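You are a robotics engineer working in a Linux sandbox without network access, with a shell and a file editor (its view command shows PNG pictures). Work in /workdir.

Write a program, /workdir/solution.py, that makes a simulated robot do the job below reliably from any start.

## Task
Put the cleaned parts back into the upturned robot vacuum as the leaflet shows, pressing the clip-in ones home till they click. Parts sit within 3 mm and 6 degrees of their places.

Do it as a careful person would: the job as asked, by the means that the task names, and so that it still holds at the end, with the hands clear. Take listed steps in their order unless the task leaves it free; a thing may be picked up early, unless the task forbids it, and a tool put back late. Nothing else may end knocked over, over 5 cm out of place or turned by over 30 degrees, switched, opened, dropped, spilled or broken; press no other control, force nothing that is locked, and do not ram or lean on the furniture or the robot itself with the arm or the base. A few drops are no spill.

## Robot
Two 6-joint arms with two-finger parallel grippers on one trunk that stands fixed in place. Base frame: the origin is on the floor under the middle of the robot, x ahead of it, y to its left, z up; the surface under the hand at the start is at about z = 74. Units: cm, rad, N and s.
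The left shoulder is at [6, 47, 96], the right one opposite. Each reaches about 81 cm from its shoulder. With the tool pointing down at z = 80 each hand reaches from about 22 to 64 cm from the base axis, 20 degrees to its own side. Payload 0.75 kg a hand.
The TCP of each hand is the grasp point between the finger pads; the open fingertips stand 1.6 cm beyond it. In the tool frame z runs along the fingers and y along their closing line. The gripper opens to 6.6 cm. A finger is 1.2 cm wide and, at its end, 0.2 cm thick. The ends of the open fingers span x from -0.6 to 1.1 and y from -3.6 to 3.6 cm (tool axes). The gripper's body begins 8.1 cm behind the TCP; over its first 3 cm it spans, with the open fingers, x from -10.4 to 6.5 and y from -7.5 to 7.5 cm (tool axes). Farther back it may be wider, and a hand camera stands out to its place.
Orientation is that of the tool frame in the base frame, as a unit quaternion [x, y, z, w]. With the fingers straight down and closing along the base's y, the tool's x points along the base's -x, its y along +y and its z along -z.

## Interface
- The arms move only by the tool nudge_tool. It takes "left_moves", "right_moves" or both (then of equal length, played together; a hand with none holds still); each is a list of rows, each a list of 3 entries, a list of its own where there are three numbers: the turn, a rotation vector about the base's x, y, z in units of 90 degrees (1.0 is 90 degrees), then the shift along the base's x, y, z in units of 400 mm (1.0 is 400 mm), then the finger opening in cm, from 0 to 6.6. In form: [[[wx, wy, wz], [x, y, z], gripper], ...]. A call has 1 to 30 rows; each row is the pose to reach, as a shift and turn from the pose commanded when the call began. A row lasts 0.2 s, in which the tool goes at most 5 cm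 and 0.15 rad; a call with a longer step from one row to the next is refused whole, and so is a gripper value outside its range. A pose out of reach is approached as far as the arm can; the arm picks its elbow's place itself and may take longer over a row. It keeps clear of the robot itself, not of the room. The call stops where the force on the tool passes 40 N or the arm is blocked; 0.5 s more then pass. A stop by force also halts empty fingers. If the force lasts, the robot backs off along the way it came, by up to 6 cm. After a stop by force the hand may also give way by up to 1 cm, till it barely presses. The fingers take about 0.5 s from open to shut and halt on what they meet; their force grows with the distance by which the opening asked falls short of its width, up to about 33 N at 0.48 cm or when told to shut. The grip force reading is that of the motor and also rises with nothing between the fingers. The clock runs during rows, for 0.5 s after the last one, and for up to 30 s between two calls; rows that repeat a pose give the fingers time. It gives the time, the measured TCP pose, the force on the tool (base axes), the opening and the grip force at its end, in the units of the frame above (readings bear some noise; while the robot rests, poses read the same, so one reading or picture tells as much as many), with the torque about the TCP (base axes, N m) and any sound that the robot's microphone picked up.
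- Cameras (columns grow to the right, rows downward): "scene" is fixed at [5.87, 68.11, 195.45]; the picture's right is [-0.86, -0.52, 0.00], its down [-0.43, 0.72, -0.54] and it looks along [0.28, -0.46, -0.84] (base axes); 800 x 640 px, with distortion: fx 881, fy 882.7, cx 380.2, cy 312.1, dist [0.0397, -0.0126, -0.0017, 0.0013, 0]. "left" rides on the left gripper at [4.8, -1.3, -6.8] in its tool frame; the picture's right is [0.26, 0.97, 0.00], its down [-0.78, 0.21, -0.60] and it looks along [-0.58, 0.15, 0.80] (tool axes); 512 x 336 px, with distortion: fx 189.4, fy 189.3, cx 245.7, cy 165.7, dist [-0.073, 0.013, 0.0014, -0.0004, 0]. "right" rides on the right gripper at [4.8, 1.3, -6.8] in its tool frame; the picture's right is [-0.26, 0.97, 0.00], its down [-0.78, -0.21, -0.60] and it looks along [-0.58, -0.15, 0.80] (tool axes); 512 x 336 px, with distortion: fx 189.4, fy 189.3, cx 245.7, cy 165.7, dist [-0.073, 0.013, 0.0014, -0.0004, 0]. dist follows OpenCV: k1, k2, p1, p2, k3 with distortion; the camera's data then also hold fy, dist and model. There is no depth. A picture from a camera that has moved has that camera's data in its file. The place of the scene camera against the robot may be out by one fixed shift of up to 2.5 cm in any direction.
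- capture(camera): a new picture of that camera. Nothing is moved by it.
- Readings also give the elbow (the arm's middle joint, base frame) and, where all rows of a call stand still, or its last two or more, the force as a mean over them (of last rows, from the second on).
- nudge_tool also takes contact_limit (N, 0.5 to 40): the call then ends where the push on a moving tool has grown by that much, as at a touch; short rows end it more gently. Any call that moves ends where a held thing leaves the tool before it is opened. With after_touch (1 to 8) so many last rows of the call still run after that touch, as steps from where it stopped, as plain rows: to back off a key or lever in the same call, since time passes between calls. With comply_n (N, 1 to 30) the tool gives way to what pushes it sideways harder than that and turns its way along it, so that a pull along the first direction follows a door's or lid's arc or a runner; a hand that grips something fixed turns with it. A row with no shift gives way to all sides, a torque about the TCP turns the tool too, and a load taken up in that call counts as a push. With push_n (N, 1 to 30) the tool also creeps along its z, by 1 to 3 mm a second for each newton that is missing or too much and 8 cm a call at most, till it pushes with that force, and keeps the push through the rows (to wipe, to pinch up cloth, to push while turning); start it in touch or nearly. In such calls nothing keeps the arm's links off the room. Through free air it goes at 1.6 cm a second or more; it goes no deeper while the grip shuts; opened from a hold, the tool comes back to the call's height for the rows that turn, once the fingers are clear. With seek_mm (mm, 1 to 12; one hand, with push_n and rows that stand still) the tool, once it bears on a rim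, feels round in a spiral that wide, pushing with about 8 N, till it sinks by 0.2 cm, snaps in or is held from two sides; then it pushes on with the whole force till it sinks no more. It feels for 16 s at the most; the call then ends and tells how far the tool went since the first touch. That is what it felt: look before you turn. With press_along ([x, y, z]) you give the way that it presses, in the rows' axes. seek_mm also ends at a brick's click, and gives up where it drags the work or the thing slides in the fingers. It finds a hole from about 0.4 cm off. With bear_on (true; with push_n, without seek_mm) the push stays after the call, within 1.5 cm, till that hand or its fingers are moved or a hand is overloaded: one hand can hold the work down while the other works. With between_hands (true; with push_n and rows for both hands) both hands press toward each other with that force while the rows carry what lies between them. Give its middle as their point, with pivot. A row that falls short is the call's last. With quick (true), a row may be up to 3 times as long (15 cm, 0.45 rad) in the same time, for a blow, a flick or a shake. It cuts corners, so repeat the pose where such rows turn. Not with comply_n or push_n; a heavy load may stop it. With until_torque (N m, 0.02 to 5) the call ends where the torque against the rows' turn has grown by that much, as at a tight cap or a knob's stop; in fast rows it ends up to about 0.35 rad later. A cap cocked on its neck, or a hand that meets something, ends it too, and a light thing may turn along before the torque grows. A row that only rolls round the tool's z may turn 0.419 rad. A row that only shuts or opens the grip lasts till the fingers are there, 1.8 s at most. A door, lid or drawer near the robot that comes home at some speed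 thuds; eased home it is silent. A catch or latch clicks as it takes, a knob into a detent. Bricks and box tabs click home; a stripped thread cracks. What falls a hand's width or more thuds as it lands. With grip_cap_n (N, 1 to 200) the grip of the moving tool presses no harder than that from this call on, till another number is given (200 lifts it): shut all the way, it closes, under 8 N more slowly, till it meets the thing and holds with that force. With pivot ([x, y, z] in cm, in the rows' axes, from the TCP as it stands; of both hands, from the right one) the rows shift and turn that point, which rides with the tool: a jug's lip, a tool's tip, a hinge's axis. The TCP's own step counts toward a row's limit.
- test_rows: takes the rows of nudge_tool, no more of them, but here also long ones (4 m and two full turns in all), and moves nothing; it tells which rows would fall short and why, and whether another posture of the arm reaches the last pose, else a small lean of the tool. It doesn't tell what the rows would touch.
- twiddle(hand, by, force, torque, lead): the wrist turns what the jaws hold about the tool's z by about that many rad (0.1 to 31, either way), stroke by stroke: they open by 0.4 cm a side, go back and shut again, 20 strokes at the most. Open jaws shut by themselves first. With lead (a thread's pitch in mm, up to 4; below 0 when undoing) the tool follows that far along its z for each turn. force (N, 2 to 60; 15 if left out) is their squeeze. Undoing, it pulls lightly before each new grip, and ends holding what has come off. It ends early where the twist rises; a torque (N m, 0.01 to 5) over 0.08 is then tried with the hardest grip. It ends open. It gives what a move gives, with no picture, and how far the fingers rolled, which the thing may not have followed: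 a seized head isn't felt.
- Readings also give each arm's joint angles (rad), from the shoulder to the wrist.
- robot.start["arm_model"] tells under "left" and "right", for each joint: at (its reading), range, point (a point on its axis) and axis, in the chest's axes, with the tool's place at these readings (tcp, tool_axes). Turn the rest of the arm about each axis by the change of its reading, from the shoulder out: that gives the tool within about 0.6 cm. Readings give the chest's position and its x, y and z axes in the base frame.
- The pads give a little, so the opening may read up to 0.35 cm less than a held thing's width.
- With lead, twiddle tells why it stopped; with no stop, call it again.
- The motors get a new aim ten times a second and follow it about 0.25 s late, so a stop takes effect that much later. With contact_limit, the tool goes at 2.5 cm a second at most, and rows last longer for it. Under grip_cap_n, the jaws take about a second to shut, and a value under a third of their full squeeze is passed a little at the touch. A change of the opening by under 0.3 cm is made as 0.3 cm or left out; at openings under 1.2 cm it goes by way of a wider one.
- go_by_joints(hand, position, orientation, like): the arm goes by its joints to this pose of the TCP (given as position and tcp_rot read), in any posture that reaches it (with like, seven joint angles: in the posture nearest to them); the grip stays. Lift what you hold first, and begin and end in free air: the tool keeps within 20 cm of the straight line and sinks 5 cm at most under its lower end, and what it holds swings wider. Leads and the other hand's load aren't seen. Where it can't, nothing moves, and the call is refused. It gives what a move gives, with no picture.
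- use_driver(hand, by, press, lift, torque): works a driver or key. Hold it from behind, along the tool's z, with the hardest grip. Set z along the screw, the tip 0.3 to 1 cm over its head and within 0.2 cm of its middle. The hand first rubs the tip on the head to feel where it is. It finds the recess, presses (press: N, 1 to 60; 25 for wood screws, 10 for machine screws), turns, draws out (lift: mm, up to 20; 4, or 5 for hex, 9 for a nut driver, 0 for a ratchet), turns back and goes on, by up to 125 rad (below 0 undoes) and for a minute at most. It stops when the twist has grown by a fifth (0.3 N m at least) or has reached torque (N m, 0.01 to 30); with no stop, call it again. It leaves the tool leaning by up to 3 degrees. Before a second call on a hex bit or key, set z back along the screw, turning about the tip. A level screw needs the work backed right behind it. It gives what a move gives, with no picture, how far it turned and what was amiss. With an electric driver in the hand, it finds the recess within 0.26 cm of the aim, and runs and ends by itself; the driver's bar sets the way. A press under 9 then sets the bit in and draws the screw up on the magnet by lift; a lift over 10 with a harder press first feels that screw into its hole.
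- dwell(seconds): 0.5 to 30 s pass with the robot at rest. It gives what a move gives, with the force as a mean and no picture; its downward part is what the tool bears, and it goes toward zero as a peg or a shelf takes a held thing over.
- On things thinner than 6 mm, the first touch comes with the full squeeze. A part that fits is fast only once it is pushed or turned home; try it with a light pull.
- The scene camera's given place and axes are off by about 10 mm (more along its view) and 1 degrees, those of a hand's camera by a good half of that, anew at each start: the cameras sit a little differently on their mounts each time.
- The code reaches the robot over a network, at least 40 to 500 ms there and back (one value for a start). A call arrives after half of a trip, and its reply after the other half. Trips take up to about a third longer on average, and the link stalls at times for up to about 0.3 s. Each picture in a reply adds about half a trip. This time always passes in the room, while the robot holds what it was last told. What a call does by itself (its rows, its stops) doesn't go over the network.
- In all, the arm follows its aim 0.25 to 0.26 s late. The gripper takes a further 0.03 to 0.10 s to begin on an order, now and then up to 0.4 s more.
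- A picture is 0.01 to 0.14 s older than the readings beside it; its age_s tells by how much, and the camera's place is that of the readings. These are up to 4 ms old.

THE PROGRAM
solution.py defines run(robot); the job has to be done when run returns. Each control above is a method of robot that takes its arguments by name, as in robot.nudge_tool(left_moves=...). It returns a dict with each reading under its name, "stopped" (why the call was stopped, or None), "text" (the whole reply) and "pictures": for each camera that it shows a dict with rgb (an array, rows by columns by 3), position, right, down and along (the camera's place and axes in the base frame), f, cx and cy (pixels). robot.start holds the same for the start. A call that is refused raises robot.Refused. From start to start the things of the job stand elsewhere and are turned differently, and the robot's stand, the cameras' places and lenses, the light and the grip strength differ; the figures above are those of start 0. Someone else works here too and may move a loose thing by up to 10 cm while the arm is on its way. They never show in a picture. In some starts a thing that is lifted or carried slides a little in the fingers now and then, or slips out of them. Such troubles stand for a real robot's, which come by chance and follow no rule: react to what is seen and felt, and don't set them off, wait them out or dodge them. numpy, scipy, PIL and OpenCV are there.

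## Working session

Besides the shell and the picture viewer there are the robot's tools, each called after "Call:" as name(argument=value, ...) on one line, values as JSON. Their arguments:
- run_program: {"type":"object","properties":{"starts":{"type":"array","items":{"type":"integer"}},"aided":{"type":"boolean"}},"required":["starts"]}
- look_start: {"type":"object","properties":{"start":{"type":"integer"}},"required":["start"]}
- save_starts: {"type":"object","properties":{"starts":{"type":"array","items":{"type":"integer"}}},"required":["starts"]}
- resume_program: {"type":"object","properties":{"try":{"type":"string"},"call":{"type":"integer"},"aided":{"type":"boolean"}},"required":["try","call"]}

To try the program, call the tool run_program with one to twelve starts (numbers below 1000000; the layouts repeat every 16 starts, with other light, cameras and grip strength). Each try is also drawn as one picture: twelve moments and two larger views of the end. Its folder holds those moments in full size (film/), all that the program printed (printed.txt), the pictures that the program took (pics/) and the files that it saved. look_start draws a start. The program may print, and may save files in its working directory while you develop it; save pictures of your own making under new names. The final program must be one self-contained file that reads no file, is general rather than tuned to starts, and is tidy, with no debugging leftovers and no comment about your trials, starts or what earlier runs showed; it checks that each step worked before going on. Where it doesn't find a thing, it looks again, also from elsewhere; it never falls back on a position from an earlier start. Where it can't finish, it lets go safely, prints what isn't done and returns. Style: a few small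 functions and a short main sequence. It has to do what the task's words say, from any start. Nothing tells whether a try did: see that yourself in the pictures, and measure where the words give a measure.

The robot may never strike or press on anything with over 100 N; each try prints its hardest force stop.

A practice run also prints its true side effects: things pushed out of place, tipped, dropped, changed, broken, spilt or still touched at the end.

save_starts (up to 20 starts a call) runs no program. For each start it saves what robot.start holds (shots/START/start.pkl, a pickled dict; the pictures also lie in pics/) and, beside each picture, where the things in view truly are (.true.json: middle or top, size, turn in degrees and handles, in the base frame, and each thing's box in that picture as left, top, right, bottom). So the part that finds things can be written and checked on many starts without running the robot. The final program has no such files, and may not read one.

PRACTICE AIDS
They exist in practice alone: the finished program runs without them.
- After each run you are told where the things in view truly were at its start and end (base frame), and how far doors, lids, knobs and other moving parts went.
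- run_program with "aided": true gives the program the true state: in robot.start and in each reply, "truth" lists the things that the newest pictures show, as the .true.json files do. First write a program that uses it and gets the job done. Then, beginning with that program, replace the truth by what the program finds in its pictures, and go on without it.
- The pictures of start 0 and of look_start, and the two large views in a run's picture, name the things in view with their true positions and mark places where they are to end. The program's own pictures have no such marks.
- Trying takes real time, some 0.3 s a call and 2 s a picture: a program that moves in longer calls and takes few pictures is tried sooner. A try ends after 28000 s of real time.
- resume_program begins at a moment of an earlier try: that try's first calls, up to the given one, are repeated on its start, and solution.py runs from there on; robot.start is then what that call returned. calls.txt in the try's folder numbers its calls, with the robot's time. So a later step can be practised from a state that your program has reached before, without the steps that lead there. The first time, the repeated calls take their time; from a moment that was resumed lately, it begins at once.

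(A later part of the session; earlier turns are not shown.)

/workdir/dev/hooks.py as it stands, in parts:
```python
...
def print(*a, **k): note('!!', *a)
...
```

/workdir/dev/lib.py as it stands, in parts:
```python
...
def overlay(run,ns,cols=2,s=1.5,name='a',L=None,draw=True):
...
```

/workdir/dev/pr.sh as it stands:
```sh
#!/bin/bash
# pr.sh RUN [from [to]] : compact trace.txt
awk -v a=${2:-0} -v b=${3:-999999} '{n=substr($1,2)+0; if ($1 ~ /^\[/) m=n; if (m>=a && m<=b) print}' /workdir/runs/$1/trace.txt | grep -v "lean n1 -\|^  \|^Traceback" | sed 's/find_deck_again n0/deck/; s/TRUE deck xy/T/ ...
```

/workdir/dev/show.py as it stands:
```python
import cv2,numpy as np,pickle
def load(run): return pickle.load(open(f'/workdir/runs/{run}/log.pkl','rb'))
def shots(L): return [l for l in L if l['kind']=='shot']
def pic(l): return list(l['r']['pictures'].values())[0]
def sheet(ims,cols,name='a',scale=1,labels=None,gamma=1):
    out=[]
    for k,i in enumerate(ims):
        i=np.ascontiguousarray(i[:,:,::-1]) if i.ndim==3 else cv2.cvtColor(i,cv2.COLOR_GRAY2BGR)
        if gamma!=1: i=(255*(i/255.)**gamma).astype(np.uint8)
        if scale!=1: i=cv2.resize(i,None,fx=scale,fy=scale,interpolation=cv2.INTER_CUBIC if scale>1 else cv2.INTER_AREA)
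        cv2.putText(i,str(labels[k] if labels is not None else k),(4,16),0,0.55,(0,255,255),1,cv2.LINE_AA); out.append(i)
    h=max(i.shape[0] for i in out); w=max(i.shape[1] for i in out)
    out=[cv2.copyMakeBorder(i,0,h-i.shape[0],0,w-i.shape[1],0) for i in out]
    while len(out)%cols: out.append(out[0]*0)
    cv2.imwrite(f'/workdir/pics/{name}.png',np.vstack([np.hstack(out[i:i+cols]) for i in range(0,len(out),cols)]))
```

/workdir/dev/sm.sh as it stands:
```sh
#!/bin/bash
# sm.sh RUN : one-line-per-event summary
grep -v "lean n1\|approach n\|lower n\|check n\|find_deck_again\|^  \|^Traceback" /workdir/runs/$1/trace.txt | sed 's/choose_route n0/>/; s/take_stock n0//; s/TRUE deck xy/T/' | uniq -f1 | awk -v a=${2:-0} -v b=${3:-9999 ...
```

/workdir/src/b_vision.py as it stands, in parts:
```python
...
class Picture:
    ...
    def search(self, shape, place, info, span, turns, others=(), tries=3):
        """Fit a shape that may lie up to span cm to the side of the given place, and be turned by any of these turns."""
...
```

```bash
cd /workdir; for s in 2 5 9 15; do echo == $s; dev/sm.sh 015_start$s | grep -v HEARD | sed 's/press n[0-9]* //; s/clicked //' | paste -sd' ' | sed 's/\] > /]\n> /g' | cut -c1-190; done
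```

```text
== 2
[53] deck [45.63  2.91 81.09] -89.82898544636619 [97]
> battery pack left w3.8 tilt 15/15 turn 0 from [32. 45.] to [39. 3.] [100] find_again n0 NOT FOUND [102]
> battery pack left w3.8 tilt 10/10 turn 0 from [37. 51.] to [39. 3.] [150] HOME False [153]
> battery cover left w5.0 tilt -1/0 turn 0 from [46. 48.] to [39. 3.] [217] HOME True [221]  missing ['side brush'] [225]
> green roller right w2.6 tilt -15/-15 turn 180 from [27. -5.] to [48. 3.] [278] HOME False [282]
> red roller right w2.6 tilt -15/-15 turn 0 from [ 34. -31.] to [44. 3.] [342] HOME False [346]
> roller guard right w0.8 tilt -16/-15 turn 180 from [ 46. -23.] to [46. 3.] [415] HOME True [442] pull_vacuum n27 3.0 cm 7 deg [444]
> dust cassette right w5.6 tilt -15/-15 turn None from [ 64. -21.] to [ 35. -32.] [482]
> dust cassette right w5.6 tilt -26/-25 turn 0 from [ 35. -32.] to [53. -1.] [565] HOME True [569]
> foam filter right w4.6 tilt 30/30 turn 0 from [ 32. -44.] to [53. -4.] [614] HOME False [617]
> pleated filter right w5.2 tilt 1/0 turn None from [ 36. -19.] to [ 39. -24.] [655]
> pleated filter right w4.6 tilt 30/29 turn 180 from [ 39. -24.] to [53. -4.] [710] HOME False [713]
> cassette lid right w5.6 tilt -25/-25 turn 0 from [ 61. -37.] to [53. -1.] [768] HOME True [772]
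> swivel caster left w3.1 tilt 5/5 turn 0 from [30. 26.] to [32. 2.] [774]
> swivel caster left w3.1 tilt 5/5 turn 180 from [30. 26.] to [32. 2.] [776]
> swivel caster left w3.1 tilt 5/5 turn 0 from [30. 26.] to [32. 2.] [829] HOME True [832]
> wheel unit left w5.0 tilt 45/-45 turn None from [36. 32.] to [36. -7.] [866]
> wheel unit right w1.9 tilt 0/0 turn 0 from [36. -7.] to [ 43. -11.] [1008] HOME True [1012]
> wheel unit left w5.3 tilt 0/0 turn None from [39. 25.] to [48. 37.] [1047]
> wheel unit left w5.0 tilt -35/55 turn None from [48. 37.] to [35. 23.] [1087]
> wheel unit left w1.9 tilt 1/0 turn 0 from [35. 23.] to [46. 11.] [1152] HOME True [1154]
> side brush left w2.2 tilt 15/15 turn 0 from [57. 27.] to [33. -7.] [1216] HOME True [1220]
> side brush left w2.2 tilt 0/0 turn 180 from [58. 38.] to [36. 10.] [1275] HOME True [1277] END cpu 97.807873717
== 5
[51] deck [47.36 -1.02 81.09] -84.97879754041465 [95]
> battery pack left w3.8 tilt 15/15 turn 180 from [47. 26.] to [40. -2.] [142] HOME False [145]
> battery cover left w5.0 tilt 15/15 turn 180 from [36. 32.] to [40. -2.] [195] HOME True [199]
> green roller right w2.6 tilt -20/-20 turn 180 from [ 42. -30.] to [49. -1.] [270] HOME False [273]
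> red roller right w2.6 tilt -15/-15 turn 0 from [ 35. -30.] to [46. -1.] [340] HOME False [343]
> roller guard right w0.8 tilt -15/-15 turn 180 from [ 52. -31.] to [48. -1.] [401] HOME True [427] pull_vacuum n26 3.3 cm 9 deg [429]
> dust cassette right w0.2 tilt 35/34 turn 0 from [ 68. -26.] to [55. -4.] [494] HOME True [497]
> foam filter right w4.6 tilt 25/25 turn 0 from [ 34. -50.] to [55. -7.] [568] HOME False [571]
> pleated filter right w4.6 tilt 25/25 turn 180 from [ 42. -47.] to [55. -8.] [617] HOME False [620]
> cassette lid right w5.6 tilt -20/-20 turn 180 from [ 63. -44.] to [55. -5.] [623] find_again n0 NOT FOUND [626]
> cassette lid right w5.6 tilt -25/-25 turn 180 from [ 61. -50.] to [55. -5.] [701] HOME True [705]
> swivel caster left w3.1 tilt -5/-6 turn 0 from [53. 20.] to [33. -3.] [772] HOME True [775]
> wheel unit left w5.3 tilt -10/-10 turn None from [33. 42.] to [34. 46.] [816]
> wheel unit left w5.0 tilt 50/-40 turn None from [34. 46.] to [40. 5.] [858]
> wheel unit right w1.9 tilt 20/20 turn 0 from [40. 5.] to [ 45. -15.] [936] HOME True [940]
> wheel unit left w5.3 tilt 0/0 turn None from [53. 36.] to [42. 30.] [979]
> wheel unit left w5.0 tilt -35/55 turn None from [42. 30.] to [37. 31.] [1020]
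> wheel unit left w1.9 tilt 5/5 turn 180 from [37. 31.] to [47. 7.] [1092] HOME True [1095]
> side brush left w2.2 tilt -25/-25 turn 180 from [55. 46.] to [ 36. -12.] [1148] HOME True [1152]
> side brush left w2.2 tilt 10/10 turn 180 from [59. 24.] to [37. 6.] [1216] HOME True [1218] END cpu 98.241770826
== 9
[51] deck [51.49 -7.45 81.05] -89.62247637310739 [93]  missing ['swivel caster', 'wheel unit'] [96]  missing ['swivel caster'] [96]
> battery pack left w3.8 tilt 31/30 turn 180 from [55. 24.] to [44. -7.] [145] HOME False [149]
> battery cover left w5.0 tilt 35/35 turn 0 from [47. 36.] to [44. -7.] [209] HOME True [212]
> green roller right w2.6 tilt -20/-20 turn 180 from [ 40. -32.] to [54. -7.] [264] HOME False [267]
> red roller right w2.6 tilt -9/-10 turn 0 from [ 33. -26.] to [50. -7.] [325] HOME False [328]
> roller guard right w0.8 tilt -19/-20 turn 180 from [ 70. -32.] to [52. -7.] [383] HOME True [409] pull_vacuum n26 3.1 cm 8 deg [412]
> dust cassette right w0.2 tilt 31/30 turn 0 from [ 52. -54.] to [ 59. -11.] [429] !! the fingers met something above the dust cassette [433]
> dust cassette right w0.2 tilt -31/-30 turn 0 from [ 52. -54.] to [ 59. -11.] [508] HOME True [511]
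> foam filter right w5.2 tilt 20/20 turn 180 from [ 38. -45.] to [ 58. -14.] [561] HOME False [564]
> pleated filter right w4.6 tilt 25/25 turn 180 from [ 40. -60.] to [ 59. -14.] [648] HOME False [651]
> cassette lid right w5.6 tilt -19/-20 turn 180 from [ 63. -44.] to [ 59. -11.] [782] HOME True [786]
> swivel caster left w3.1 tilt -20/-20 turn 180 from [40. 21.] to [37. -8.] [789]
> swivel caster left w3.1 tilt -19/-20 turn 0 from [40. 21.] to [37. -8.] [848] HOME True [852]
> wheel unit left w5.3 tilt 0/0 turn None from [41. 29.] to [45. 28.] [893]
> wheel unit left w5.0 tilt -40/50 turn None from [45. 28.] to [44. -1.] [936]
> wheel unit right w1.9 tilt 15/15 turn 0 from [44. -1.] to [ 48. -21.] [1000] HOME True [1003]
> wheel unit left w5.3 tilt -10/-10 turn None from [63. 38.] to [39. 8.] [1041]
> wheel unit left w5.0 tilt -35/55 turn None from [39. 8.] to [36. 22.] [1061] STOP stopped in row 4 (left hand): the held thing left the tool; the commanded pose is now the measured one [] 
> wheel unit left w5.0 tilt 45/-45 turn None from [39. 8.] to [40. 26.] [1107]
> wheel unit left w1.9 tilt 30/30 turn 180 from [40. 26.] to [52. 1.] [1174] HOME True [1177]
> side brush left w2.2 tilt 45/45 turn 180 from [60. 15.] to [ 38. -17.] [1231] HOME True [1234]
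> side brush left w2.2 tilt -15/-15 turn 0 from [62. 28.] to [41. 0.] [1348] HOME True [1350] END cpu 106.292519784
== 15
[52] deck [49.14  2.75 81.04] -90.94126037034806 [96]
> battery pack left w3.8 tilt 5/5 turn 0 from [36. 28.] to [42. 3.] [147] HOME False [150]
> battery cover left w5.0 tilt -10/-10 turn 0 from [38. 40.] to [42. 3.] [244] HOME True [248]
> green roller right w2.6 tilt -25/-25 turn 180 from [ 41. -24.] to [51. 3.] [321] HOME False [325]
> red roller right w2.6 tilt -20/-20 turn 0 from [ 33. -24.] to [47. 2.] [405] HOME False [409]
> roller guard right w0.8 tilt -20/-20 turn 180 from [ 56. -24.] to [49. 2.] [561] HOME True [585] pull_vacuum n24 3.4 cm 7 deg [588]
> dust cassette right w5.6 tilt -30/-30 turn 0 from [ 69. -39.] to [57. -1.] [690] HOME True [693]
> foam filter right w4.6 tilt 36/35 turn 180 from [ 38. -42.] to [56. -4.] [716] STOP None [('right hand out of reach, approached as far as the arm can', 'row 1 (row 1: joint 2 at its end (1
> pleated filter right w4.6 tilt 34/35 turn 180 from [ 53. -45.] to [56. -5.] [823] HOME False [826]
> NONE cassette lid at [ 71.13 -24.26 74. ] [841] drag n15 cassette lid by [-10. 0. 0.] T [21.3 18.2] foot -7.0 yaw 175 tilt 0 vac [47.3, -0.7] -100.0 [844]
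> cassette lid right w5.6 tilt -30/-30 turn 180 from [ 61. -25.] to [56. -2.] [1060] HOME True [1064]
> swivel caster left w3.1 tilt 0/0 turn 180 from [49. 49.] to [35. 2.] [1066]
> swivel caster left w3.1 tilt 0/0 turn 0 from [49. 49.] to [35. 2.] [1117] HOME True [1120]
> wheel unit left w5.0 tilt -40/50 turn None from [48. 39.] to [39. -8.] [1161]
> wheel unit right w1.9 tilt 0/0 turn 0 from [39. -8.] to [ 45. -12.] [1223] HOME True [1227]
> wheel unit left w5.3 tilt 0/0 turn None from [53. 27.] to [46. 45.] [1262]
> wheel unit left w5.0 tilt -35/55 turn None from [46. 45.] to [34. 34.] [1302]
> wheel unit left w1.9 tilt -5/-5 turn 0 from [34. 34.] to [49. 10.] [1379] HOME True [1382]
> side brush left w2.2 tilt -16/-15 turn 180 from [58. 34.] to [36. -8.] [1439] HOME True [1441] END cpu 101.077489331
```

```bash
cd /workdir; dev/pr.sh 015_start12 465 512; echo; dev/pr.sh 015_start9 1041 1070; echo; dev/pr.sh 015_start4 424 450;  echo; dev/pr.sh 015_start4 700 792
```

```text
[465] drag n14 foam filter by [3.06 2.57 0. ] T [44.7 -1.2] foot -7.0 yaw 8 tilt 0 vac [48.5, -10.4] -90.0
[467] choose_route n0 foam filter right w5.2 tilt 20/20 turn 0 from [ 48. -55.] to [ 58. -13.]
[476] approach n7 [ 0.06 -0. 0.09] rot [0. 0.5 0.2]
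[479] lower n3 above 0.05 off [-0.08 0.01] rot [0.1 0.1 0.3] F [-1.6 0.9 2. ]
[482] chk q1.09 w3.29 held [-0.02 -0.02 0.03] [-1.4 -3.1 -1.2]
[485] chk q0.90 w3.26 held [-0.22 -0.08 0.34] [-1.2 7.1 -1.3]
[485] deck q0.45 a108 d [-0.04 0.14 0.16] | rel [0.27 0.13 5.71] [7.5 0.3 1.0] T [3.3 9.3] foot 2.1 yaw 179 tilt 2
[486] STOP stopped in row 8 (right hand): the held thing left the tool; the commanded pose is now the measured one []
[504] approach n19 [-0.03 0.03 0.07] rot [-0.5 0.7 0.2]
[507] lower n3 above 0.05 off [-0.02 0.04] rot [-0.2 0.4 0.4] F [-7. -5.1 0.3]
[508] !! the foam filter is not in the fingers
[512] take_stock n0 missing ['foam filter']

[1041] choose_route n0 wheel unit left w5.0 tilt -35/55 turn None from [39. 8.] to [36. 22.]
[1050] approach n6 [-0.01 -0.1 0.1 ] rot [ 0. 0.1 -0.1]
[1059] lower n9 above -0.10 off [-0.08 -0.02] rot [ 0.2 0.1 -0. ] F [-1.2 1. 1.3]
[1061] STOP stopped in row 4 (left hand): the held thing left the tool; the commanded pose is now the measured one []
[1062] !! the wheel unit is not in the fingers
[1066] choose_route n0 wheel unit left w5.0 tilt 45/-45 turn None from [39. 8.] to [40. 26.]

[424] pull_vacuum n29 3.6 cm 10 deg
[426] choose_route n0 NONE dust cassette at [ 76.99 -26.36 73.8 ]
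[441] approach n13 [0. 0.08 0.29] rot [-0.5 0.1 -0. ]
[445] lower n4 above 1.02 off [0.03 0. ] rot [ 0. -0.3 0.2] F [-8.1 -1.4 2.4]
[448] drag n22 dust cassette by [-12.22 -4.45 0. ] T [16.8 24.2] foot -7.0 yaw 53 tilt 82 vac [49.5, -9.6] -101.0

[701] choose_route n0 swivel caster left w3.1 tilt -19/-20 turn 180 from [36. 39.] to [38. -7.]
[709] approach n6 [-0.06 -0.02 0.07] rot [ 0.2 0.1 -0.1]
[716] lower n7 above 0.03 off [-0.13 0.05] rot [ 0.2 0.2 -0.5] F [ 1.3 -0.9 2.1]
[719] chk q0.90 w2.95 held [-0.12 0.14 -0.15] [1.9 1.2 -1.2]
[722] chk q0.96 w2.95 held [-0.12 0.14 -0.15] [1.9 1.2 -1.2]
[722] deck q0.64 a185 d [ 0.02 -0.18 0.1 ] | rel [-0.39 -0.13 2.84] [-1.3 2.3 -0.1] T [ -0.4 -12.8] foot 1.5 yaw 179 tilt 2
[732] approach n10 [-0.01 0.07 -0.17] rot [ 1.2 0.7 -0.1]
[737] lower n5 above -0.06 off [0.19 0.07] rot [-0.1 -0.1 0.4] F [ 6.2 -10.1 1.1]
[738] chk q0.92 w2.95 held [-0.07 0.12 -0.15] [1.8 7.8 -1.4]
[738] deck q0.54 a136 d [-0.04 -0.11 -0.02] | rel [-0.15 -0.07 0.6] [-5.6 3.2 1.1] T [ -0.2 -12.6] foot -0.7 yaw 179 tilt 3
[753] approach n8 [-0.07 0.29 0.28] rot [1.1 0.4 1.3]
[758] lower n5 above 1.17 off [-0.26 0.57] rot [2.4 0.3 2. ] F [-9.1 -2.1 13.7]
[765] lean n1 21.0 tip [37.4 -6.18 83.34] F [-7.4 1.7 14.7]
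[766] press n25 NOT HOME clicked False
[771] deck q0.65 a276 d [-0.01 0.07 -0.01]
[771] lies_in_bay n5 True [-0.04 -0.08 -0.09] [2.7 -2.0 1.2] T [ -0.1 -12.5] foot -1.3 yaw -169 tilt 0 vac [49.5, -9.6] -101.0
[783] approach n8 [-0.22 0.36 0.25] rot [ 1.4 -0.2 1. ]
[785] lower n2 above 1.64 off [-0.28 0.32] rot [ 1.6 -0.2 1. ] F [-4.5 3.8 5.5]
[786] press n15 NOT HOME clicked False
[791] deck q0.70 a266 d [-0.01 -0.03 0.01]
[791] lies_in_bay n5 False [0.1 0.52 0.77] [23.7 -7.1 -0.3] T [ 0. -12.2] foot -1.4 yaw -126 tilt 17 vac [49.5, -9.6] -101.0
[791] !! the swivel caster lies askew
[791] choose_route n0 swivel caster right w3.1 tilt 6/25 turn 180 from [37. -7.] to [38. -7.]
```

```bash
cd /workdir; cat > dev/slides.py <<'E'
import re,sys,numpy as np
for run in sys.argv[1:]:
    out=[];name=None;prev=None;k=0
    for l in open(f'/workdir/runs/{run}/trace.txt'):
        if 'choose_route' in l: name=' '.join(l.split()[3:5])+' '+l.split()[6]; prev=None;k=0
        m=re.search(r'^\[(\d+)\] check n\d q([\d.]+) w([\d.]+) held \[(.*?)\] \[(.*?)\]',l)
        if m:
            v=np.array([float(x) for x in (m[4]+' '+m[5]).split()]); k+=1
            if prev is not None and k==2 and np.abs(v-prev).max()>0: out.append('%s@%s d%s q%s'%(name,m[1],(v-prev).round(1).tolist(),m[2]))
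            prev=v
    print(run,*out,sep='\n   ')
E
python3 dev/slides.py 015_start{0,2,5,9,12,15,4}; grep -h -A4 "choose_route n0 foam" runs/015_*/trace.txt | grep check | cut -c1-100
```

```text
015_start0
   green roller w2.6@228 d[-0.0, -0.1, 0.2, 0.0, 0.7, 0.4] q0.84
   foam filter w4.6@542 d[0.2, 0.0, 0.3, -1.4, -1.8, 0.3] q0.69
   pleated filter w5.2@637 d[-0.2, -0.0, 0.6, -0.7, -3.4, 0.1] q1.26
   wheel unit w1.9@1020 d[0.2, -0.0, -0.0, -1.1, -1.7, 0.2] q0.78
015_start2
   dust cassette w5.6@504 d[-0.1, 0.0, -0.1, 0.7, 0.7, 0.3] q1.00
   foam filter w4.6@588 d[0.2, 0.1, -0.4, -2.1, 4.9, -0.4] q0.81
   wheel unit w1.9@890 d[0.3, -0.0, -0.1, -0.2, -2.7, 0.0] q0.88
015_start5
   foam filter w4.6@515 d[0.6, 0.1, -0.5, -2.7, -1.7, -0.2] q0.77
   cassette lid w5.6@647 d[0.2, -0.0, -0.1, -0.1, -0.2, 0.1] q0.77
015_start9
   foam filter w5.2@531 d[-0.0, 0.0, 0.0, 1.4, 0.2, -0.1] q0.94
   wheel unit w5.0@919 d[-0.1, 0.0, 0.4, 0.5, 1.9, 0.1] q0.85
   wheel unit w1.9@964 d[-0.1, 0.0, 0.6, 0.1, -0.1, 0.4] q0.83
015_start12
   battery cover w5.0@168 d[-0.1, -0.0, 0.2, -0.1, -0.7, 0.0] q0.99
   foam filter w5.2@485 d[-0.2, -0.1, 0.3, 0.2, 10.2, -0.1] q0.90
015_start15
   battery cover w5.0@170 d[-0.2, 0.0, 0.1, -0.3, 1.1, -0.1] q1.02
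   green roller w2.6@270 d[-0.1, -0.0, 0.2, 1.1, 4.8, 1.8] q0.88
   foam filter w4.6@713 d[-0.5, -0.0, -0.1, -0.9, 16.2, 0.0] q0.67
   swivel caster w3.1@1088 d[-0.0, 0.0, 0.0, -2.7, -1.8, 0.1] q1.04
   wheel unit w1.9@1185 d[0.4, -0.1, -0.3, -2.5, -8.3, -0.3] q0.85
   wheel unit w5.0@1285 d[-0.3, 0.0, 0.5, -0.3, 12.2, 0.1] q0.91
   wheel unit w1.9@1324 d[0.1, 0.0, -0.2, 0.9, 0.5, -0.2] q0.82
015_start4
[539] check n0 q0.84 w2.90 held [-0.25 -0.23 0.56] [-2.9 -6.7 -2.8]
[542] check n0 q0.69 w2.87 held [-0.05 -0.23 0.84] [-4.3 -8.5 -2.5]
[482] check n0 q1.09 w3.29 held [-0.02 -0.02 0.03] [-1.4 -3.1 -1.2]
[485] check n0 q0.90 w3.26 held [-0.22 -0.08 0.34] [-1.2 7.1 -1.3]
[710] check n0 q1.12 w2.88 held [0.22 -0.07 -0.03] [-1.6 0.1 -0.8]
[713] check n0 q0.67 w2.88 held [-0.29 -0.12 -0.11] [-2.5 16.3 -0.8]
[585] check n0 q0.82 w2.94 held [-0.23 -0.05 0.5] [0.5 -2.7 -0.5]
[588] check n0 q0.81 w2.88 held [-0.02 0.03 0.15] [-1.6 2.2 -0.9]
[512] check n0 q0.81 w2.94 held [-0.48 -0.06 0.69] [1.1 -1.2 -0.2]
[515] check n0 q0.77 w2.88 held [0.12 0.05 0.2] [-1.6 -2.9 -0.4]
[528] check n0 q1.11 w3.28 held [0.12 -0.04 0.05] [-0.8 -1.4 -0.8]
[531] check n0 q0.94 w3.26 held [0.07 -0.04 0.1] [0.6 -1.2 -0.9]
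```

```bash
cd /workdir; dev/pr.sh 015_start15 844 1045 | grep -v "chk" | cut -c1-140; echo; dev/pr.sh 015_start12 722 895 | grep -v chk | cut -c1-140
```

```text
[844] choose_route n0 cassette lid right w5.6 tilt -30/-30 turn 180 from [ 61. -25.] to [56. -2.]
[852] approach n6 [0.03 0.01 0.14] rot [ 0.7 0. -0.2]
[855] lower n3 above 0.02 off [-0.07 -0.11] rot [ 0.6 -0. -0.7] F [ 3.7 0. -0.7]
[860] deck q0.71 a55 d [ 0.01 -0.06 0.09] | rel [-0.2 0.83 3.86] [1.7 0.0 0.2] T [ 0.3 10.1] foot 3.5 yaw -180 tilt 0
[867] approach n7 [-0.02 -0.04 -0.05] rot [-0.7 1. -0.2]
[871] lower n4 above 0.37 off [0.21 0.05] rot [-0.1 0.4 -0.8] F [7.1 4.3 2.8]
[872] deck q0.62 a70 d [ 0.02 0.09 -0.09] | rel [-0.18 0.17 0.87] [-0.2 -0.2 0.3] T [0.3 9.5] foot 0.4 yaw 179 tilt 2
[874] deck q0.64 a86 d [ 0.08 -0.1 -0. ] | rel [0.41 -0.42 2.12] [-2.0 -1.8 -0.3] T [0.9 8.9] foot 1.6 yaw 179 tilt 4
[884] approach n10 [ 0.04 -0.02 -0.06] rot [ 1.1 -1.2 -0.3]
[887] lower n3 above 0.52 off [0.14 0.12] rot [ 1.7 -1.5 -0.3] F [5.4 2.3 4. ]
[888] deck q0.63 a71 d [-0.06 0.09 0.01] | rel [-0.05 0.01 0.82] [1.2 2.2 0.2] T [0.4 9.3] foot 0.4 yaw 179 tilt 2
[890] deck q0.61 a87 d [ 0.03 -0.09 0.03] | rel [0.73 -0.6 1.37] [-0.7 0.0 0.1] T [1. 8.6] foot 1.1 yaw 179 tilt 2
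[904] approach n14 [-0.04 -0.06 -0.18] rot [-0.2 0.7 -0.3]
[908] lower n4 above 0.21 off [0.08 0.11] rot [ 0.3 0.1 -0.5] F [0.7 0.4 2.7]
[909] deck q0.59 a76 d [-0.08 0.09 -0.03] | rel [-0.22 -0.01 0.67] [-0.1 0.2 -0.0] T [0.2 9.4] foot 0.4 yaw 179 tilt 2
[911] deck q0.63 a89 d [ 0.1 -0.08 0.03] | rel [0.14 -0.5 1.52] [-2.4 -1.6 -0.5] T [0.6 8.7] foot 0.9 yaw 179 tilt 4
[920] approach n9 [-0.05 0.01 -0.11] rot [ 0.6 -0.8 0.2]
[925] lower n5 above 0.36 off [0.19 0.04] rot [ 0.9 -1.1 -0.2] F [6.3 5.3 2.3]
[926] deck q0.57 a83 d [-0.08 0.07 -0.05] | rel [2.27 -0.03 -1.7] [-0.1 -33.1 0.4] T [0.5 9.3] foot 0.4 yaw 179 tilt 1
[928] deck q0.64 a82 d [ 0.07 -0.06 0.04] | rel [0.53 -0.27 1.78] [-0.8 -1.2 -0.4] T [1. 8.9] foot 1.3 yaw 179 tilt 2
[951] approach n23 [ 0.05 -0.04 -0.08] rot [-0.5 0.8 0.1]
[958] lower n7 above 0.32 off [-0. -0.02] rot [ 0.3 -0.1 -0.1] F [4.8 2.5 2.8]
[959] deck q0.60 a86 d [-0.07 0.09 -0.04] | rel [2.17 -0.38 -1.59] [-0.6 -31.5 1.2] T [0.6 8.9] foot 0.4 yaw -180 tilt 1
[961] deck q0.61 a93 d [ 0.07 -0.11 0.05] | rel [0.68 -0.77 1.72] [-2.2 -1.4 -0.2] T [1.1 8.4] foot 1.2 yaw 179 tilt 3
[978] approach n17 [-0.06 -0.06 0.02] rot [-0.2 0.2 0.1]
[984] lower n6 above 0.33 off [0.17 0.1 ] rot [ 0.6 -0.6 0.3] F [-4.1 -2.4 2.4]
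[985] deck q0.61 a74 d [-0.07 0.07 -0.06] | rel [-0.2 0.02 0.63] [-0.7 0.4 0.4] T [0.4 9.2] foot 0.4 yaw -180 tilt 0
[987] deck q0.61 a84 d [ 0.03 -0.04 0.03] | rel [1.23 -0.34 1.21] [-1.5 0.6 0.8] T [0.8 8.9] foot 0.7 yaw -180 tilt 2
[996] approach n9 [ 0.06 -0.05 0.1 ] rot [ 0.8 -0.6 0. ]
[1009] lower n13 above 0.15 off [0.21 0.34] rot [ 1.4 -1. -0.8] F [1.9 1.1 3. ]
[1010] deck q0.67 a54 d [-0.23 0.08 -0.01] | rel [0.31 0.11 0.53] [1.2 7.1 -0.8] T [-0.8 9.4] foot 0.2 yaw 178 tilt 2
[1012] deck q0.64 a66 d [ 0.12 -0.07 0.02] | rel [-0.54 -0.29 1.26] [-0.8 0.3 -0.8] T [-0.4 9. ] foot 1.0 yaw 179 tilt 1
[1031] approach n19 [-0.01 0.02 0.15] rot [ 0.1 -0.1 0.5]
[1036] lower n5 above -0.01 off [-0.04 0.16] rot [0.5 0.1 0.5] F [5.6 5.2 1.3]
[1037] deck q0.58 a80 d [ 0.1 0.05 -0. ] | rel [0.15 0.02 0.39] [-0.6 1.1 0.5] T [0.1 9.3] foot 0.1 yaw -180 tilt 1

[722] take_stock n0 missing ['foam filter']
[722] choose_route n0 cassette lid right w5.6 tilt -25/-25 turn 180 from [ 63. -55.] to [ 58. -11.]
[731] approach n7 [ 0.03 -0.08 0.11] rot [ 0.1 -0.1 -0.2]
[735] lower n4 above -0.26 off [-0.11 0.08] rot [ 0.1 -0.3 -0.1] F [ 0.2 -0.4 1.1]
[741] deck q0.61 a41 d [0.01 0.04 0.16] | rel [-0.11 0.29 3.7] [0.9 -0.6 0.3] T [0.2 9.6] foot 3.4 yaw -180 tilt 1
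[747] approach n6 [0.04 0.01 0.09] rot [-0.4 0.4 -0.3]
[760] lower n13 above 0.09 off [0.12 0.02] rot [ 0.4 -0.4 -0.3] F [4.1 1.8 4.3]
[761] deck q0.61 a64 d [ 0.01 -0.05 -0.09] | rel [0.01 0.15 0.62] [0.8 0.6 -0.1] T [0.3 9.5] foot 0.4 yaw -180 tilt 0
[763] deck q0.48 a62 d [-0.31 0.01 -0.02] | rel [1.76 -0.67 1.75] [-2.4 1.0 1.8] T [0.7 8.8] foot 1.3 yaw -180 tilt 3
[773] approach n10 [-0.01 -0.01 -0.09] rot [-0. -0.8 0.2]
[777] lower n4 above 0.13 off [0.08 0.07] rot [ 0.8 -1. -0.2] F [4.3 1.5 2.5]
[778] deck q0.68 a52 d [ 0.09 -0.07 0.13] | rel [0.67 0.14 0.62] [0.2 4.7 0.8] T [-1.1 9.6] foot 0.4 yaw 178 tilt 1
[780] deck q0.68 a49 d [ 0.02 -0.05 -0.05] | rel [1.4 -0.46 1.94] [-2.6 3.2 1.5] T [-0.7 9.1] foot 1.4 yaw 178 tilt 2
[790] approach n10 [0.04 0.02 0.07] rot [ 0.6 -0.5 0.1]
[796] lower n6 above 0.24 off [0.04 0.04] rot [ 1. -0.9 0.2] F [-1.1 -0.7 3.2]
[797] deck q0.77 a37 d [ 0.1 0.08 -0.09] | rel [-0.07 0.11 0.73] [1.2 6.7 0.1] T [-2.1 9.6] foot 0.4 yaw 177 tilt 2
[799] deck q0.83 a35 d [ 0.05 0. -0.03] | rel [0.5 -0.52 2.11] [-1.4 3.9 1.0] T [-1.8 9.1] foot 1.5 yaw 177 tilt 1
[811] approach n12 [ 0.02 0.02 -0.12] rot [ 0.6 -0.7 -0.3]
[814] lower n3 above 0.34 off [ 0.01 -0.03] rot [ 0.8 -0.9 -0.2] F [3.2 2.6 3.1]
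[815] deck q0.76 a41 d [-0.01 0. 0.02] | rel [-0.11 0.05 0.76] [1.0 7.3 0.4] T [-2.2 9.6] foot 0.4 yaw 176 tilt 2
[817] deck q0.83 a44 d [-0.08 0.05 -0.04] | rel [0.7 -0.83 2.07] [-1.3 4.5 0.1] T [-1.8 8.9] foot 1.4 yaw 176 tilt 1
[827] approach n10 [ 0.02 -0.01 0. ] rot [ 0.8 -1. 0.5]
[831] lower n4 above 0.42 off [-0.03 -0.07] rot [ 0.8 -1. 0.5] F [-4.2 -2.2 0.2]
[832] deck q0.77 a45 d [0.07 0.01 0. ] | rel [-0.09 -0.03 0.61] [1.5 10.9 0.3] T [-2.4 9.4] foot 0.4 yaw 177 tilt 2
[834] deck q0.86 a27 d [0. 0. 0.] | rel [-1.7 -0.04 3.58] [1.1 1.1 -2.2] T [-2.3 9.3] foot 3.1 yaw 177 tilt 2
[838] approach n4 [-0.02 0.03 -0.08] rot [-0.5 1.1 -0.3]
[849] lower n11 above 0.15 off [0.01 0.05] rot [-0.1 0.5 -0.2] F [-4.6 -2.6 0.8]
[850] deck q0.71 a74 d [-0.17 -0.11 0.17] | rel [-0.38 0.04 0.46] [0.1 2.5 0.1] T [-0.6 9.2] foot 0.4 yaw 179 tilt 1
[852] deck q0.71 a44 d [ 0.03 0.03 -0.1 ] | rel [-0.36 0.03 3.97] [-0.8 1.5 0.1] T [-0.6 9.3] foot 3.8 yaw -180 tilt 1
[870] approach n18 [-0.04 -0.04 -0.12] rot [-0.2 0.1 0. ]
[871] lower n1 above -0.01 off [-0.07 -0.09] rot [-0. 0.2 0.1] F [10.6 7.1 2.7]
[872] deck q0.70 a79 d [0.02 0.01 0.07] | rel [0.5 0.0 0.49] [0.7 4.3 0.5] T [-0.2 9.2] foot 0.3 yaw -180 tilt 0
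[874] deck q0.69 a62 d [ 0. -0.04 -0.15] | rel [0.02 -0.19 3.3] [-1.1 0.9 0.2] T [-0.1 9.1] foot 3.1 yaw -180 tilt 0
[882] approach n8 [ 0.06 -0.06 0.01] rot [-0.1 -0.2 -0.1]
[888] lower n6 above 0.13 off [ 0.01 -0.04] rot [-0.1 -0.4 -0.1] F [ 0.1 -0.8 6.4]
[889] deck q0.69 a88 d [-0.01 0.05 0.15] | rel [0.16 0.1 0.5] [0.6 -0.2 -0.3] T [0.1 9.3] foot 0.1 yaw -180 tilt 2
```

```bash
cd /workdir; grep -l "seek_mm" runs/*/solution.py dev/*.py 2>/dev/null; ls dev; cd dev; python3 - <<'E'
from lib import *
overlay('015_start12',[741,761,763,778,797,834],cols=3,s=1.2)
E
```

```text
an1.py
an2.py
ba.py
base0.py
build.sh
calib_logs.py
cas.py
crops.py
depth.py
det.py
det2.py
e1.py
ed.py
exp1.py
exp2.py
exp3.py
exp4.py
exp5.py
feas.py
fing.pkl
fitarm.py
fitfing.py
fitfing2.py
fitfing3.py
fitparts.py
fitvac.py
frames.pkl
hooks.py
layouts.py
lib.py
obl.py
pr.sh
q.py
show.py
slides.py
sm.sh
st1.py
st2.py
st3.py
stand2.pkl
sv1.py
sv2.py
sv3.py
sv4.py
sv5.py
sv6.py
t1.py
t2.py
t_slip.py
tones.py
trace.py
v0.py
vac.pkl
```

View /workdir/pics/a.png

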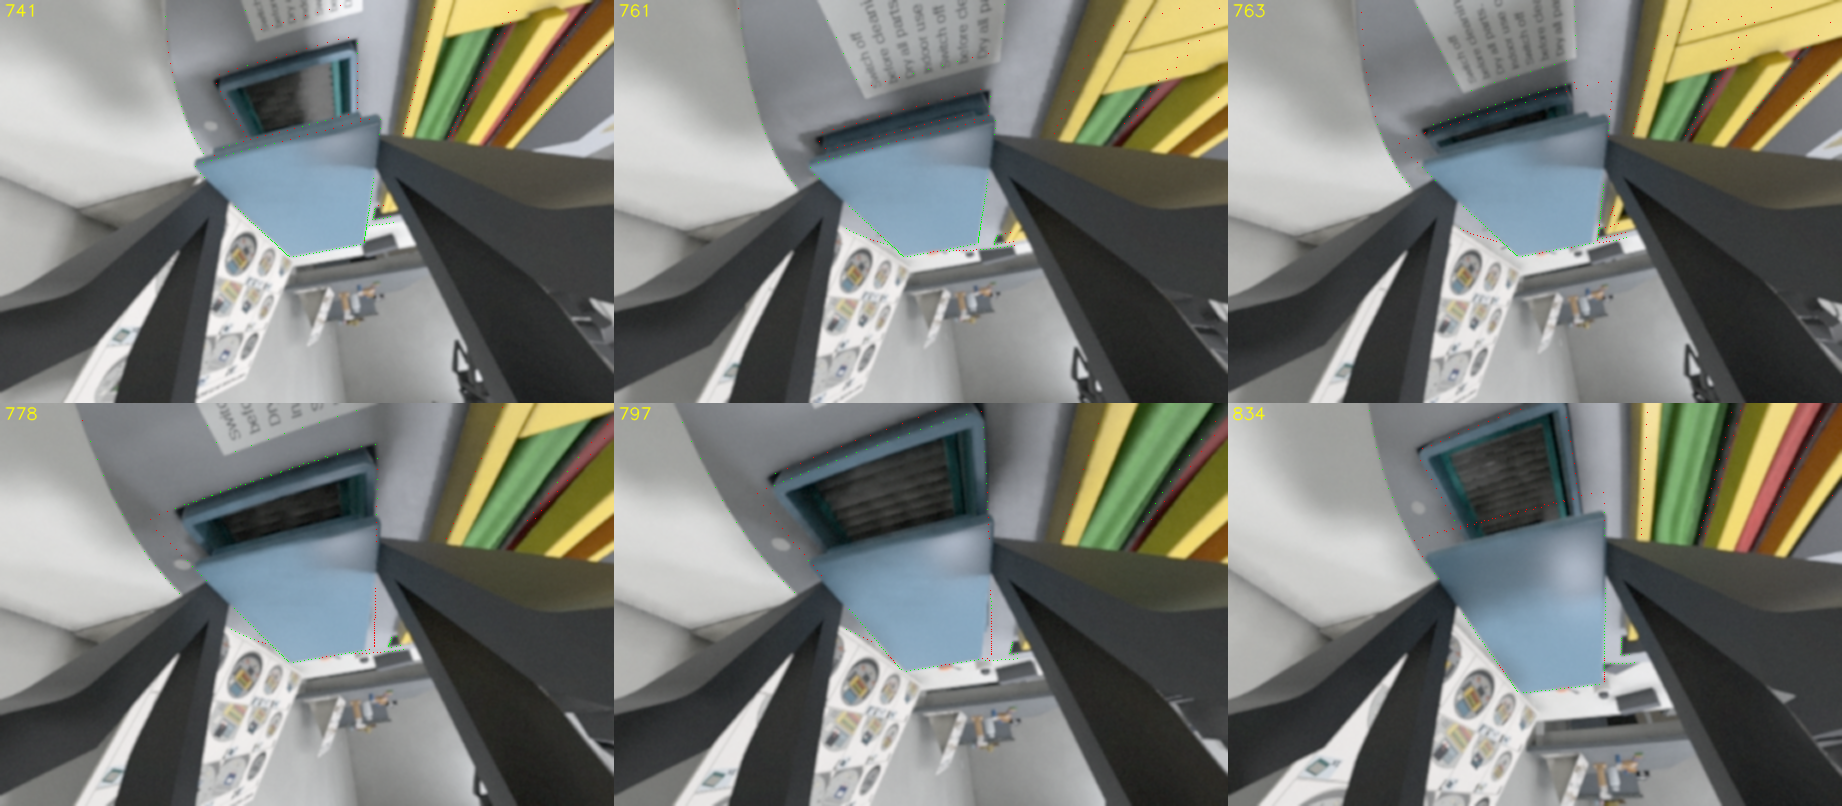

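```bash
cd /workdir; dev/pr.sh 015_start12 722 895 | grep "chk" | cut -c1-140; echo;  dev/pr.sh 015_start15 844 1045 | grep "chk" | cut -c1-140; cat dev/t_slip.py
```

```text
[738] chk q0.84 w5.47 held [-0.29 0.04 -0.15] [0.6 0.4 0.3]
[741] chk q0.67 w5.47 held [-0.29 0.04 -0.15] [0.6 0.4 0.3]
[761] chk q0.51 w5.47 held [-0.29 0.04 -0.15] [0.6 0.4 0.3]
[763] chk q0.66 w5.47 held [0.74 0.03 -0.66] [-0.4 -1.0 -0.8]
[778] chk q0.74 w5.47 held [1.61 -0.12 -0.86] [-2.1 -4.5 -1.5]
[780] chk q0.62 w5.47 held [1.79 -0.1 -1.11] [-2.9 -4.2 -1.6]
[797] chk q0.63 w5.47 held [2.29 -0.15 -0.73] [-2.5 -10.6 -1.5]
[799] chk q0.58 w5.47 held [2.31 -0.14 -1.05] [-3.6 -9.3 -1.8]
[815] chk q0.67 w5.47 held [2.49 -0.28 -0.54] [-3.7 -15.8 -2.1]
[817] chk q0.59 w5.47 held [2.5 -0.19 -0.87] [-4.2 -14.4 -2.2]
[832] chk q0.57 w5.47 held [2.9 -0.21 0.13] [-3.6 -24.7 -1.4]
[834] chk q0.50 w5.47 held [0.72 -0.09 -0.4] [-2.7 -15.2 0.7]
[850] chk q0.81 w5.47 held [0.24 -0.09 -0.23] [-2.1 -17.0 0.7]
[852] chk q0.86 w5.47 held [0.27 -0.05 -0.34] [-2.3 -16.4 1.0]
[872] chk q0.70 w5.47 held [0.98 -0.1 -0.13] [-2.1 -20.8 0.4]
[874] chk q0.81 w5.47 held [0.32 -0.07 -0.35] [-2.8 -17.9 1.1]
[889] chk q0.68 w5.47 held [0.32 -0.07 -0.35] [-2.8 -17.9 1.1]

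[858] chk q0.77 w5.48 held [-0.16 0.04 0.11] [1.0 0.2 -1.2]
[860] chk q0.72 w5.50 held [-0.16 0.04 0.11] [1.0 0.2 -1.2]
[872] chk q0.53 w5.48 held [-0.16 0.04 0.11] [1.0 0.2 -1.2]
[874] chk q0.62 w5.48 held [-0.16 0.04 0.11] [1.0 0.2 -1.2]
[888] chk q0.54 w5.48 held [-0.16 0.04 0.11] [1.0 0.2 -1.2]
[890] chk q0.54 w5.48 held [-0.16 0.04 0.11] [1.0 0.2 -1.2]
[909] chk q0.53 w5.48 held [-0.16 0.04 0.11] [1.0 0.2 -1.2]
[911] chk q0.66 w5.48 held [-0.06 0.02 0.08] [0.8 0.0 -0.7]
[926] chk q0.64 w5.48 held [0.27 0.04 0.19] [0.0 34.0 -0.7]
[928] chk q0.63 w5.48 held [-0.06 0.03 0.05] [0.8 0.4 -0.8]
[959] chk q0.63 w5.48 held [0.24 0.01 0.17] [0.1 32.0 -1.1]
[961] chk q0.62 w5.48 held [-0.04 0.01 0.03] [0.5 0.2 -0.7]
[985] chk q0.59 w5.48 held [-0.26 -0.02 0.13] [-0.2 0.5 -0.0]
[987] chk q0.62 w5.48 held [0.7 -0.01 -0.3] [0.2 -1.5 -0.8]
[1010] chk q0.73 w5.48 held [1.6 0.01 -0.35] [0.8 -6.8 -0.7]
[1012] chk q0.68 w5.48 held [0.0 0.01 0.02] [0.5 -2.0 -0.5]
[1037] chk q0.76 w5.48 held [0.42 -0.01 -0.15] [0.1 -2.9 -0.1]
from lib import *
PADS=pose((0.3,0,1.2))
def hinged(T, shift, turn):
    R=T[:3,:3]; A=np.kron(np.eye(2),R); A[:3,3:]=np.cross(T[:3,3],R.T).T
    return A.T@loose(shift,turn)@A
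def run(name):
    L=load(name); held=None; kindname=None; deck=None
    for l in L:
        if l['call']=='nudge_tool':
            s=l.get('side'); 
            if s and l['args'][s+'_moves'][-1][2]>0.1: held=None
        if l['call']!='capture' or 'fits' not in l or l['w']>6.3: continue
        f=[(n,T) for n,T in l['fits'] if n!='deck']; d=[T for n,T in l['fits'] if n=='deck']
        if not f: continue
        kind=KINDS[f[0][0]]; p=logpic(l); tool=l['tool']
        step=next(s for s in STEPS if s.kind is kind)
        hid=[(step.walls,d[0]@step.seat,0.0)] if d else []
        if held is None: held=inv(tool)@f[0][1]; print('--',name,kind.name,l['n'])
        def fit(x,z,tip,shift,turn,reaches):
            h=PADS@twist(np.r_[x,0,z,0,tip,0])@inv(PADS)@held
            return p.fit(kind.shape,tool@h,hinged(inv(PADS)@h,shift,turn),hid,reaches)
        h0=fit(0,0,0,0.015,0.15,(2,2))
        h1=[fit(x,z,t,(0.25,0.02,0.25),(0.3,5,0.3),(10,6,3,2)) for x,z,t in [(0,0,0),(0,0,.15),(0,0,-.15),(0,.6,0),(.6,0,0),(-.6,0,0)]]
        b=max(h1,key=lambda f:f.quality)
        def dv(f): x=untwist(inv(PADS)@inv(tool)@f.place@inv(held)@PADS); return '%5.2f %5.2f %5.1f'%(x[0],x[2],np.degrees(x[4]))
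        c=[t for t in p.truth if t['name'].split()[-1]==kind.name.split()[-1]]
        P=tool@held; cen=apply(P,kind.size*Z/2)
        tr=''
        if c:
            t=min(c,key=lambda t:np.linalg.norm(np.array(t['centre'])-cen)); tr='dc %s tilt %s/%.0f'%((np.array(t['centre'])-cen).round(1),t['tilt'],np.degrees(np.arccos(P[2,2])))
        print(l['n'],'z%.1f'%(P[2,3]-81),'H0 %.2f a%.0f | first %.2f %s | best %.2f %s'%(h0.quality/kind.usual,h0.amount,h1[0].quality/kind.usual,dv(h1[0]),b.quality/kind.usual,dv(b)),tr)
for n in sys.argv[1:]: run(n)
```

```bash
cd /workdir; cat > dev/att.py <<'E'
import re,sys,collections
D=collections.defaultdict(list)
import os
for run in sys.argv[1:]:
    f=f'/workdir/runs/{run}/'; cur=None
    for l in open(f+('trace.txt' if os.path.exists(f+'trace.txt') else 'printed.txt')):
        m=re.search(r'choose_route n0 (\w+ \w+) (\w+) w([\d.]+) tilt (-?\d+)/(-?\d+) turn (\w+)',l)
        if m: cur=[m[1],int(m[5]),0] if m[6]!='None' else None
        if cur and 'find_deck_again' in l and 'rel' in l: cur[2]+=1
        if cur and ' press n' in l: D[cur[0]].append((cur[1],cur[2]//2,'' if ' HOME' in l and 'NOT' not in l else '!')); cur=None
for k,v in D.items(): print('%-15s'%k,' '.join('%d:%d%s'%x for x in sorted(v)))
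E
python3 dev/att.py 015_start{0,2,5,9,12,15,4} 014_start{0,1,3,8}
```

```text
battery pack    -15:1 -10:1 5:1 10:1 10:1 10:1 15:1 25:1 30:1 35:1 35:1
battery cover   -10:1 -10:2 -5:1 -5:1 0:1 15:1 25:1 30:1 30:1 35:1 35:1
green roller    -25:2 -20:1 -20:1 -15:1 -10:1 -10:1 -5:1 -5:1 -5:1 35:1
red roller      -20:2 -15:1 -15:1 -15:1 -10:1 -10:1 -10:1 -10:1 -5:1 -5:1 5:2
roller guard    -20:1 -20:4 -15:1 -15:1 -10:1 -5:1 0:1 0:1 0:1 0:1 15:1
dust cassette   -30:1 -30:2 -25:1 -20:1 -20:1 -10:1 -5:1 34:1 35:1
foam filter     -25:3 20:1 25:2 30:1 35:1
pleated filter  10:1! 20:1 20:1! 25:1 25:2 25:3 29:1 35:1 39:1!
cassette lid    -30:2 -30:8 -25:1 -25:1 -25:8 -20:3 -20:5 -15:1 0:1
swivel caster   -20:1 -20:1! -6:1 -1:1 0:1 5:1 5:2 26:1
wheel unit      -5:1 -5:2 0:1 0:1 0:4 0:4 5:1 15:1 15:1 20:1 30:1 50:10
side brush      -40:4 -25:1 -25:1 -15:1 -15:4 0:1 0:1 0:1 10:1 10:1 15:1 25:1 45:1
```

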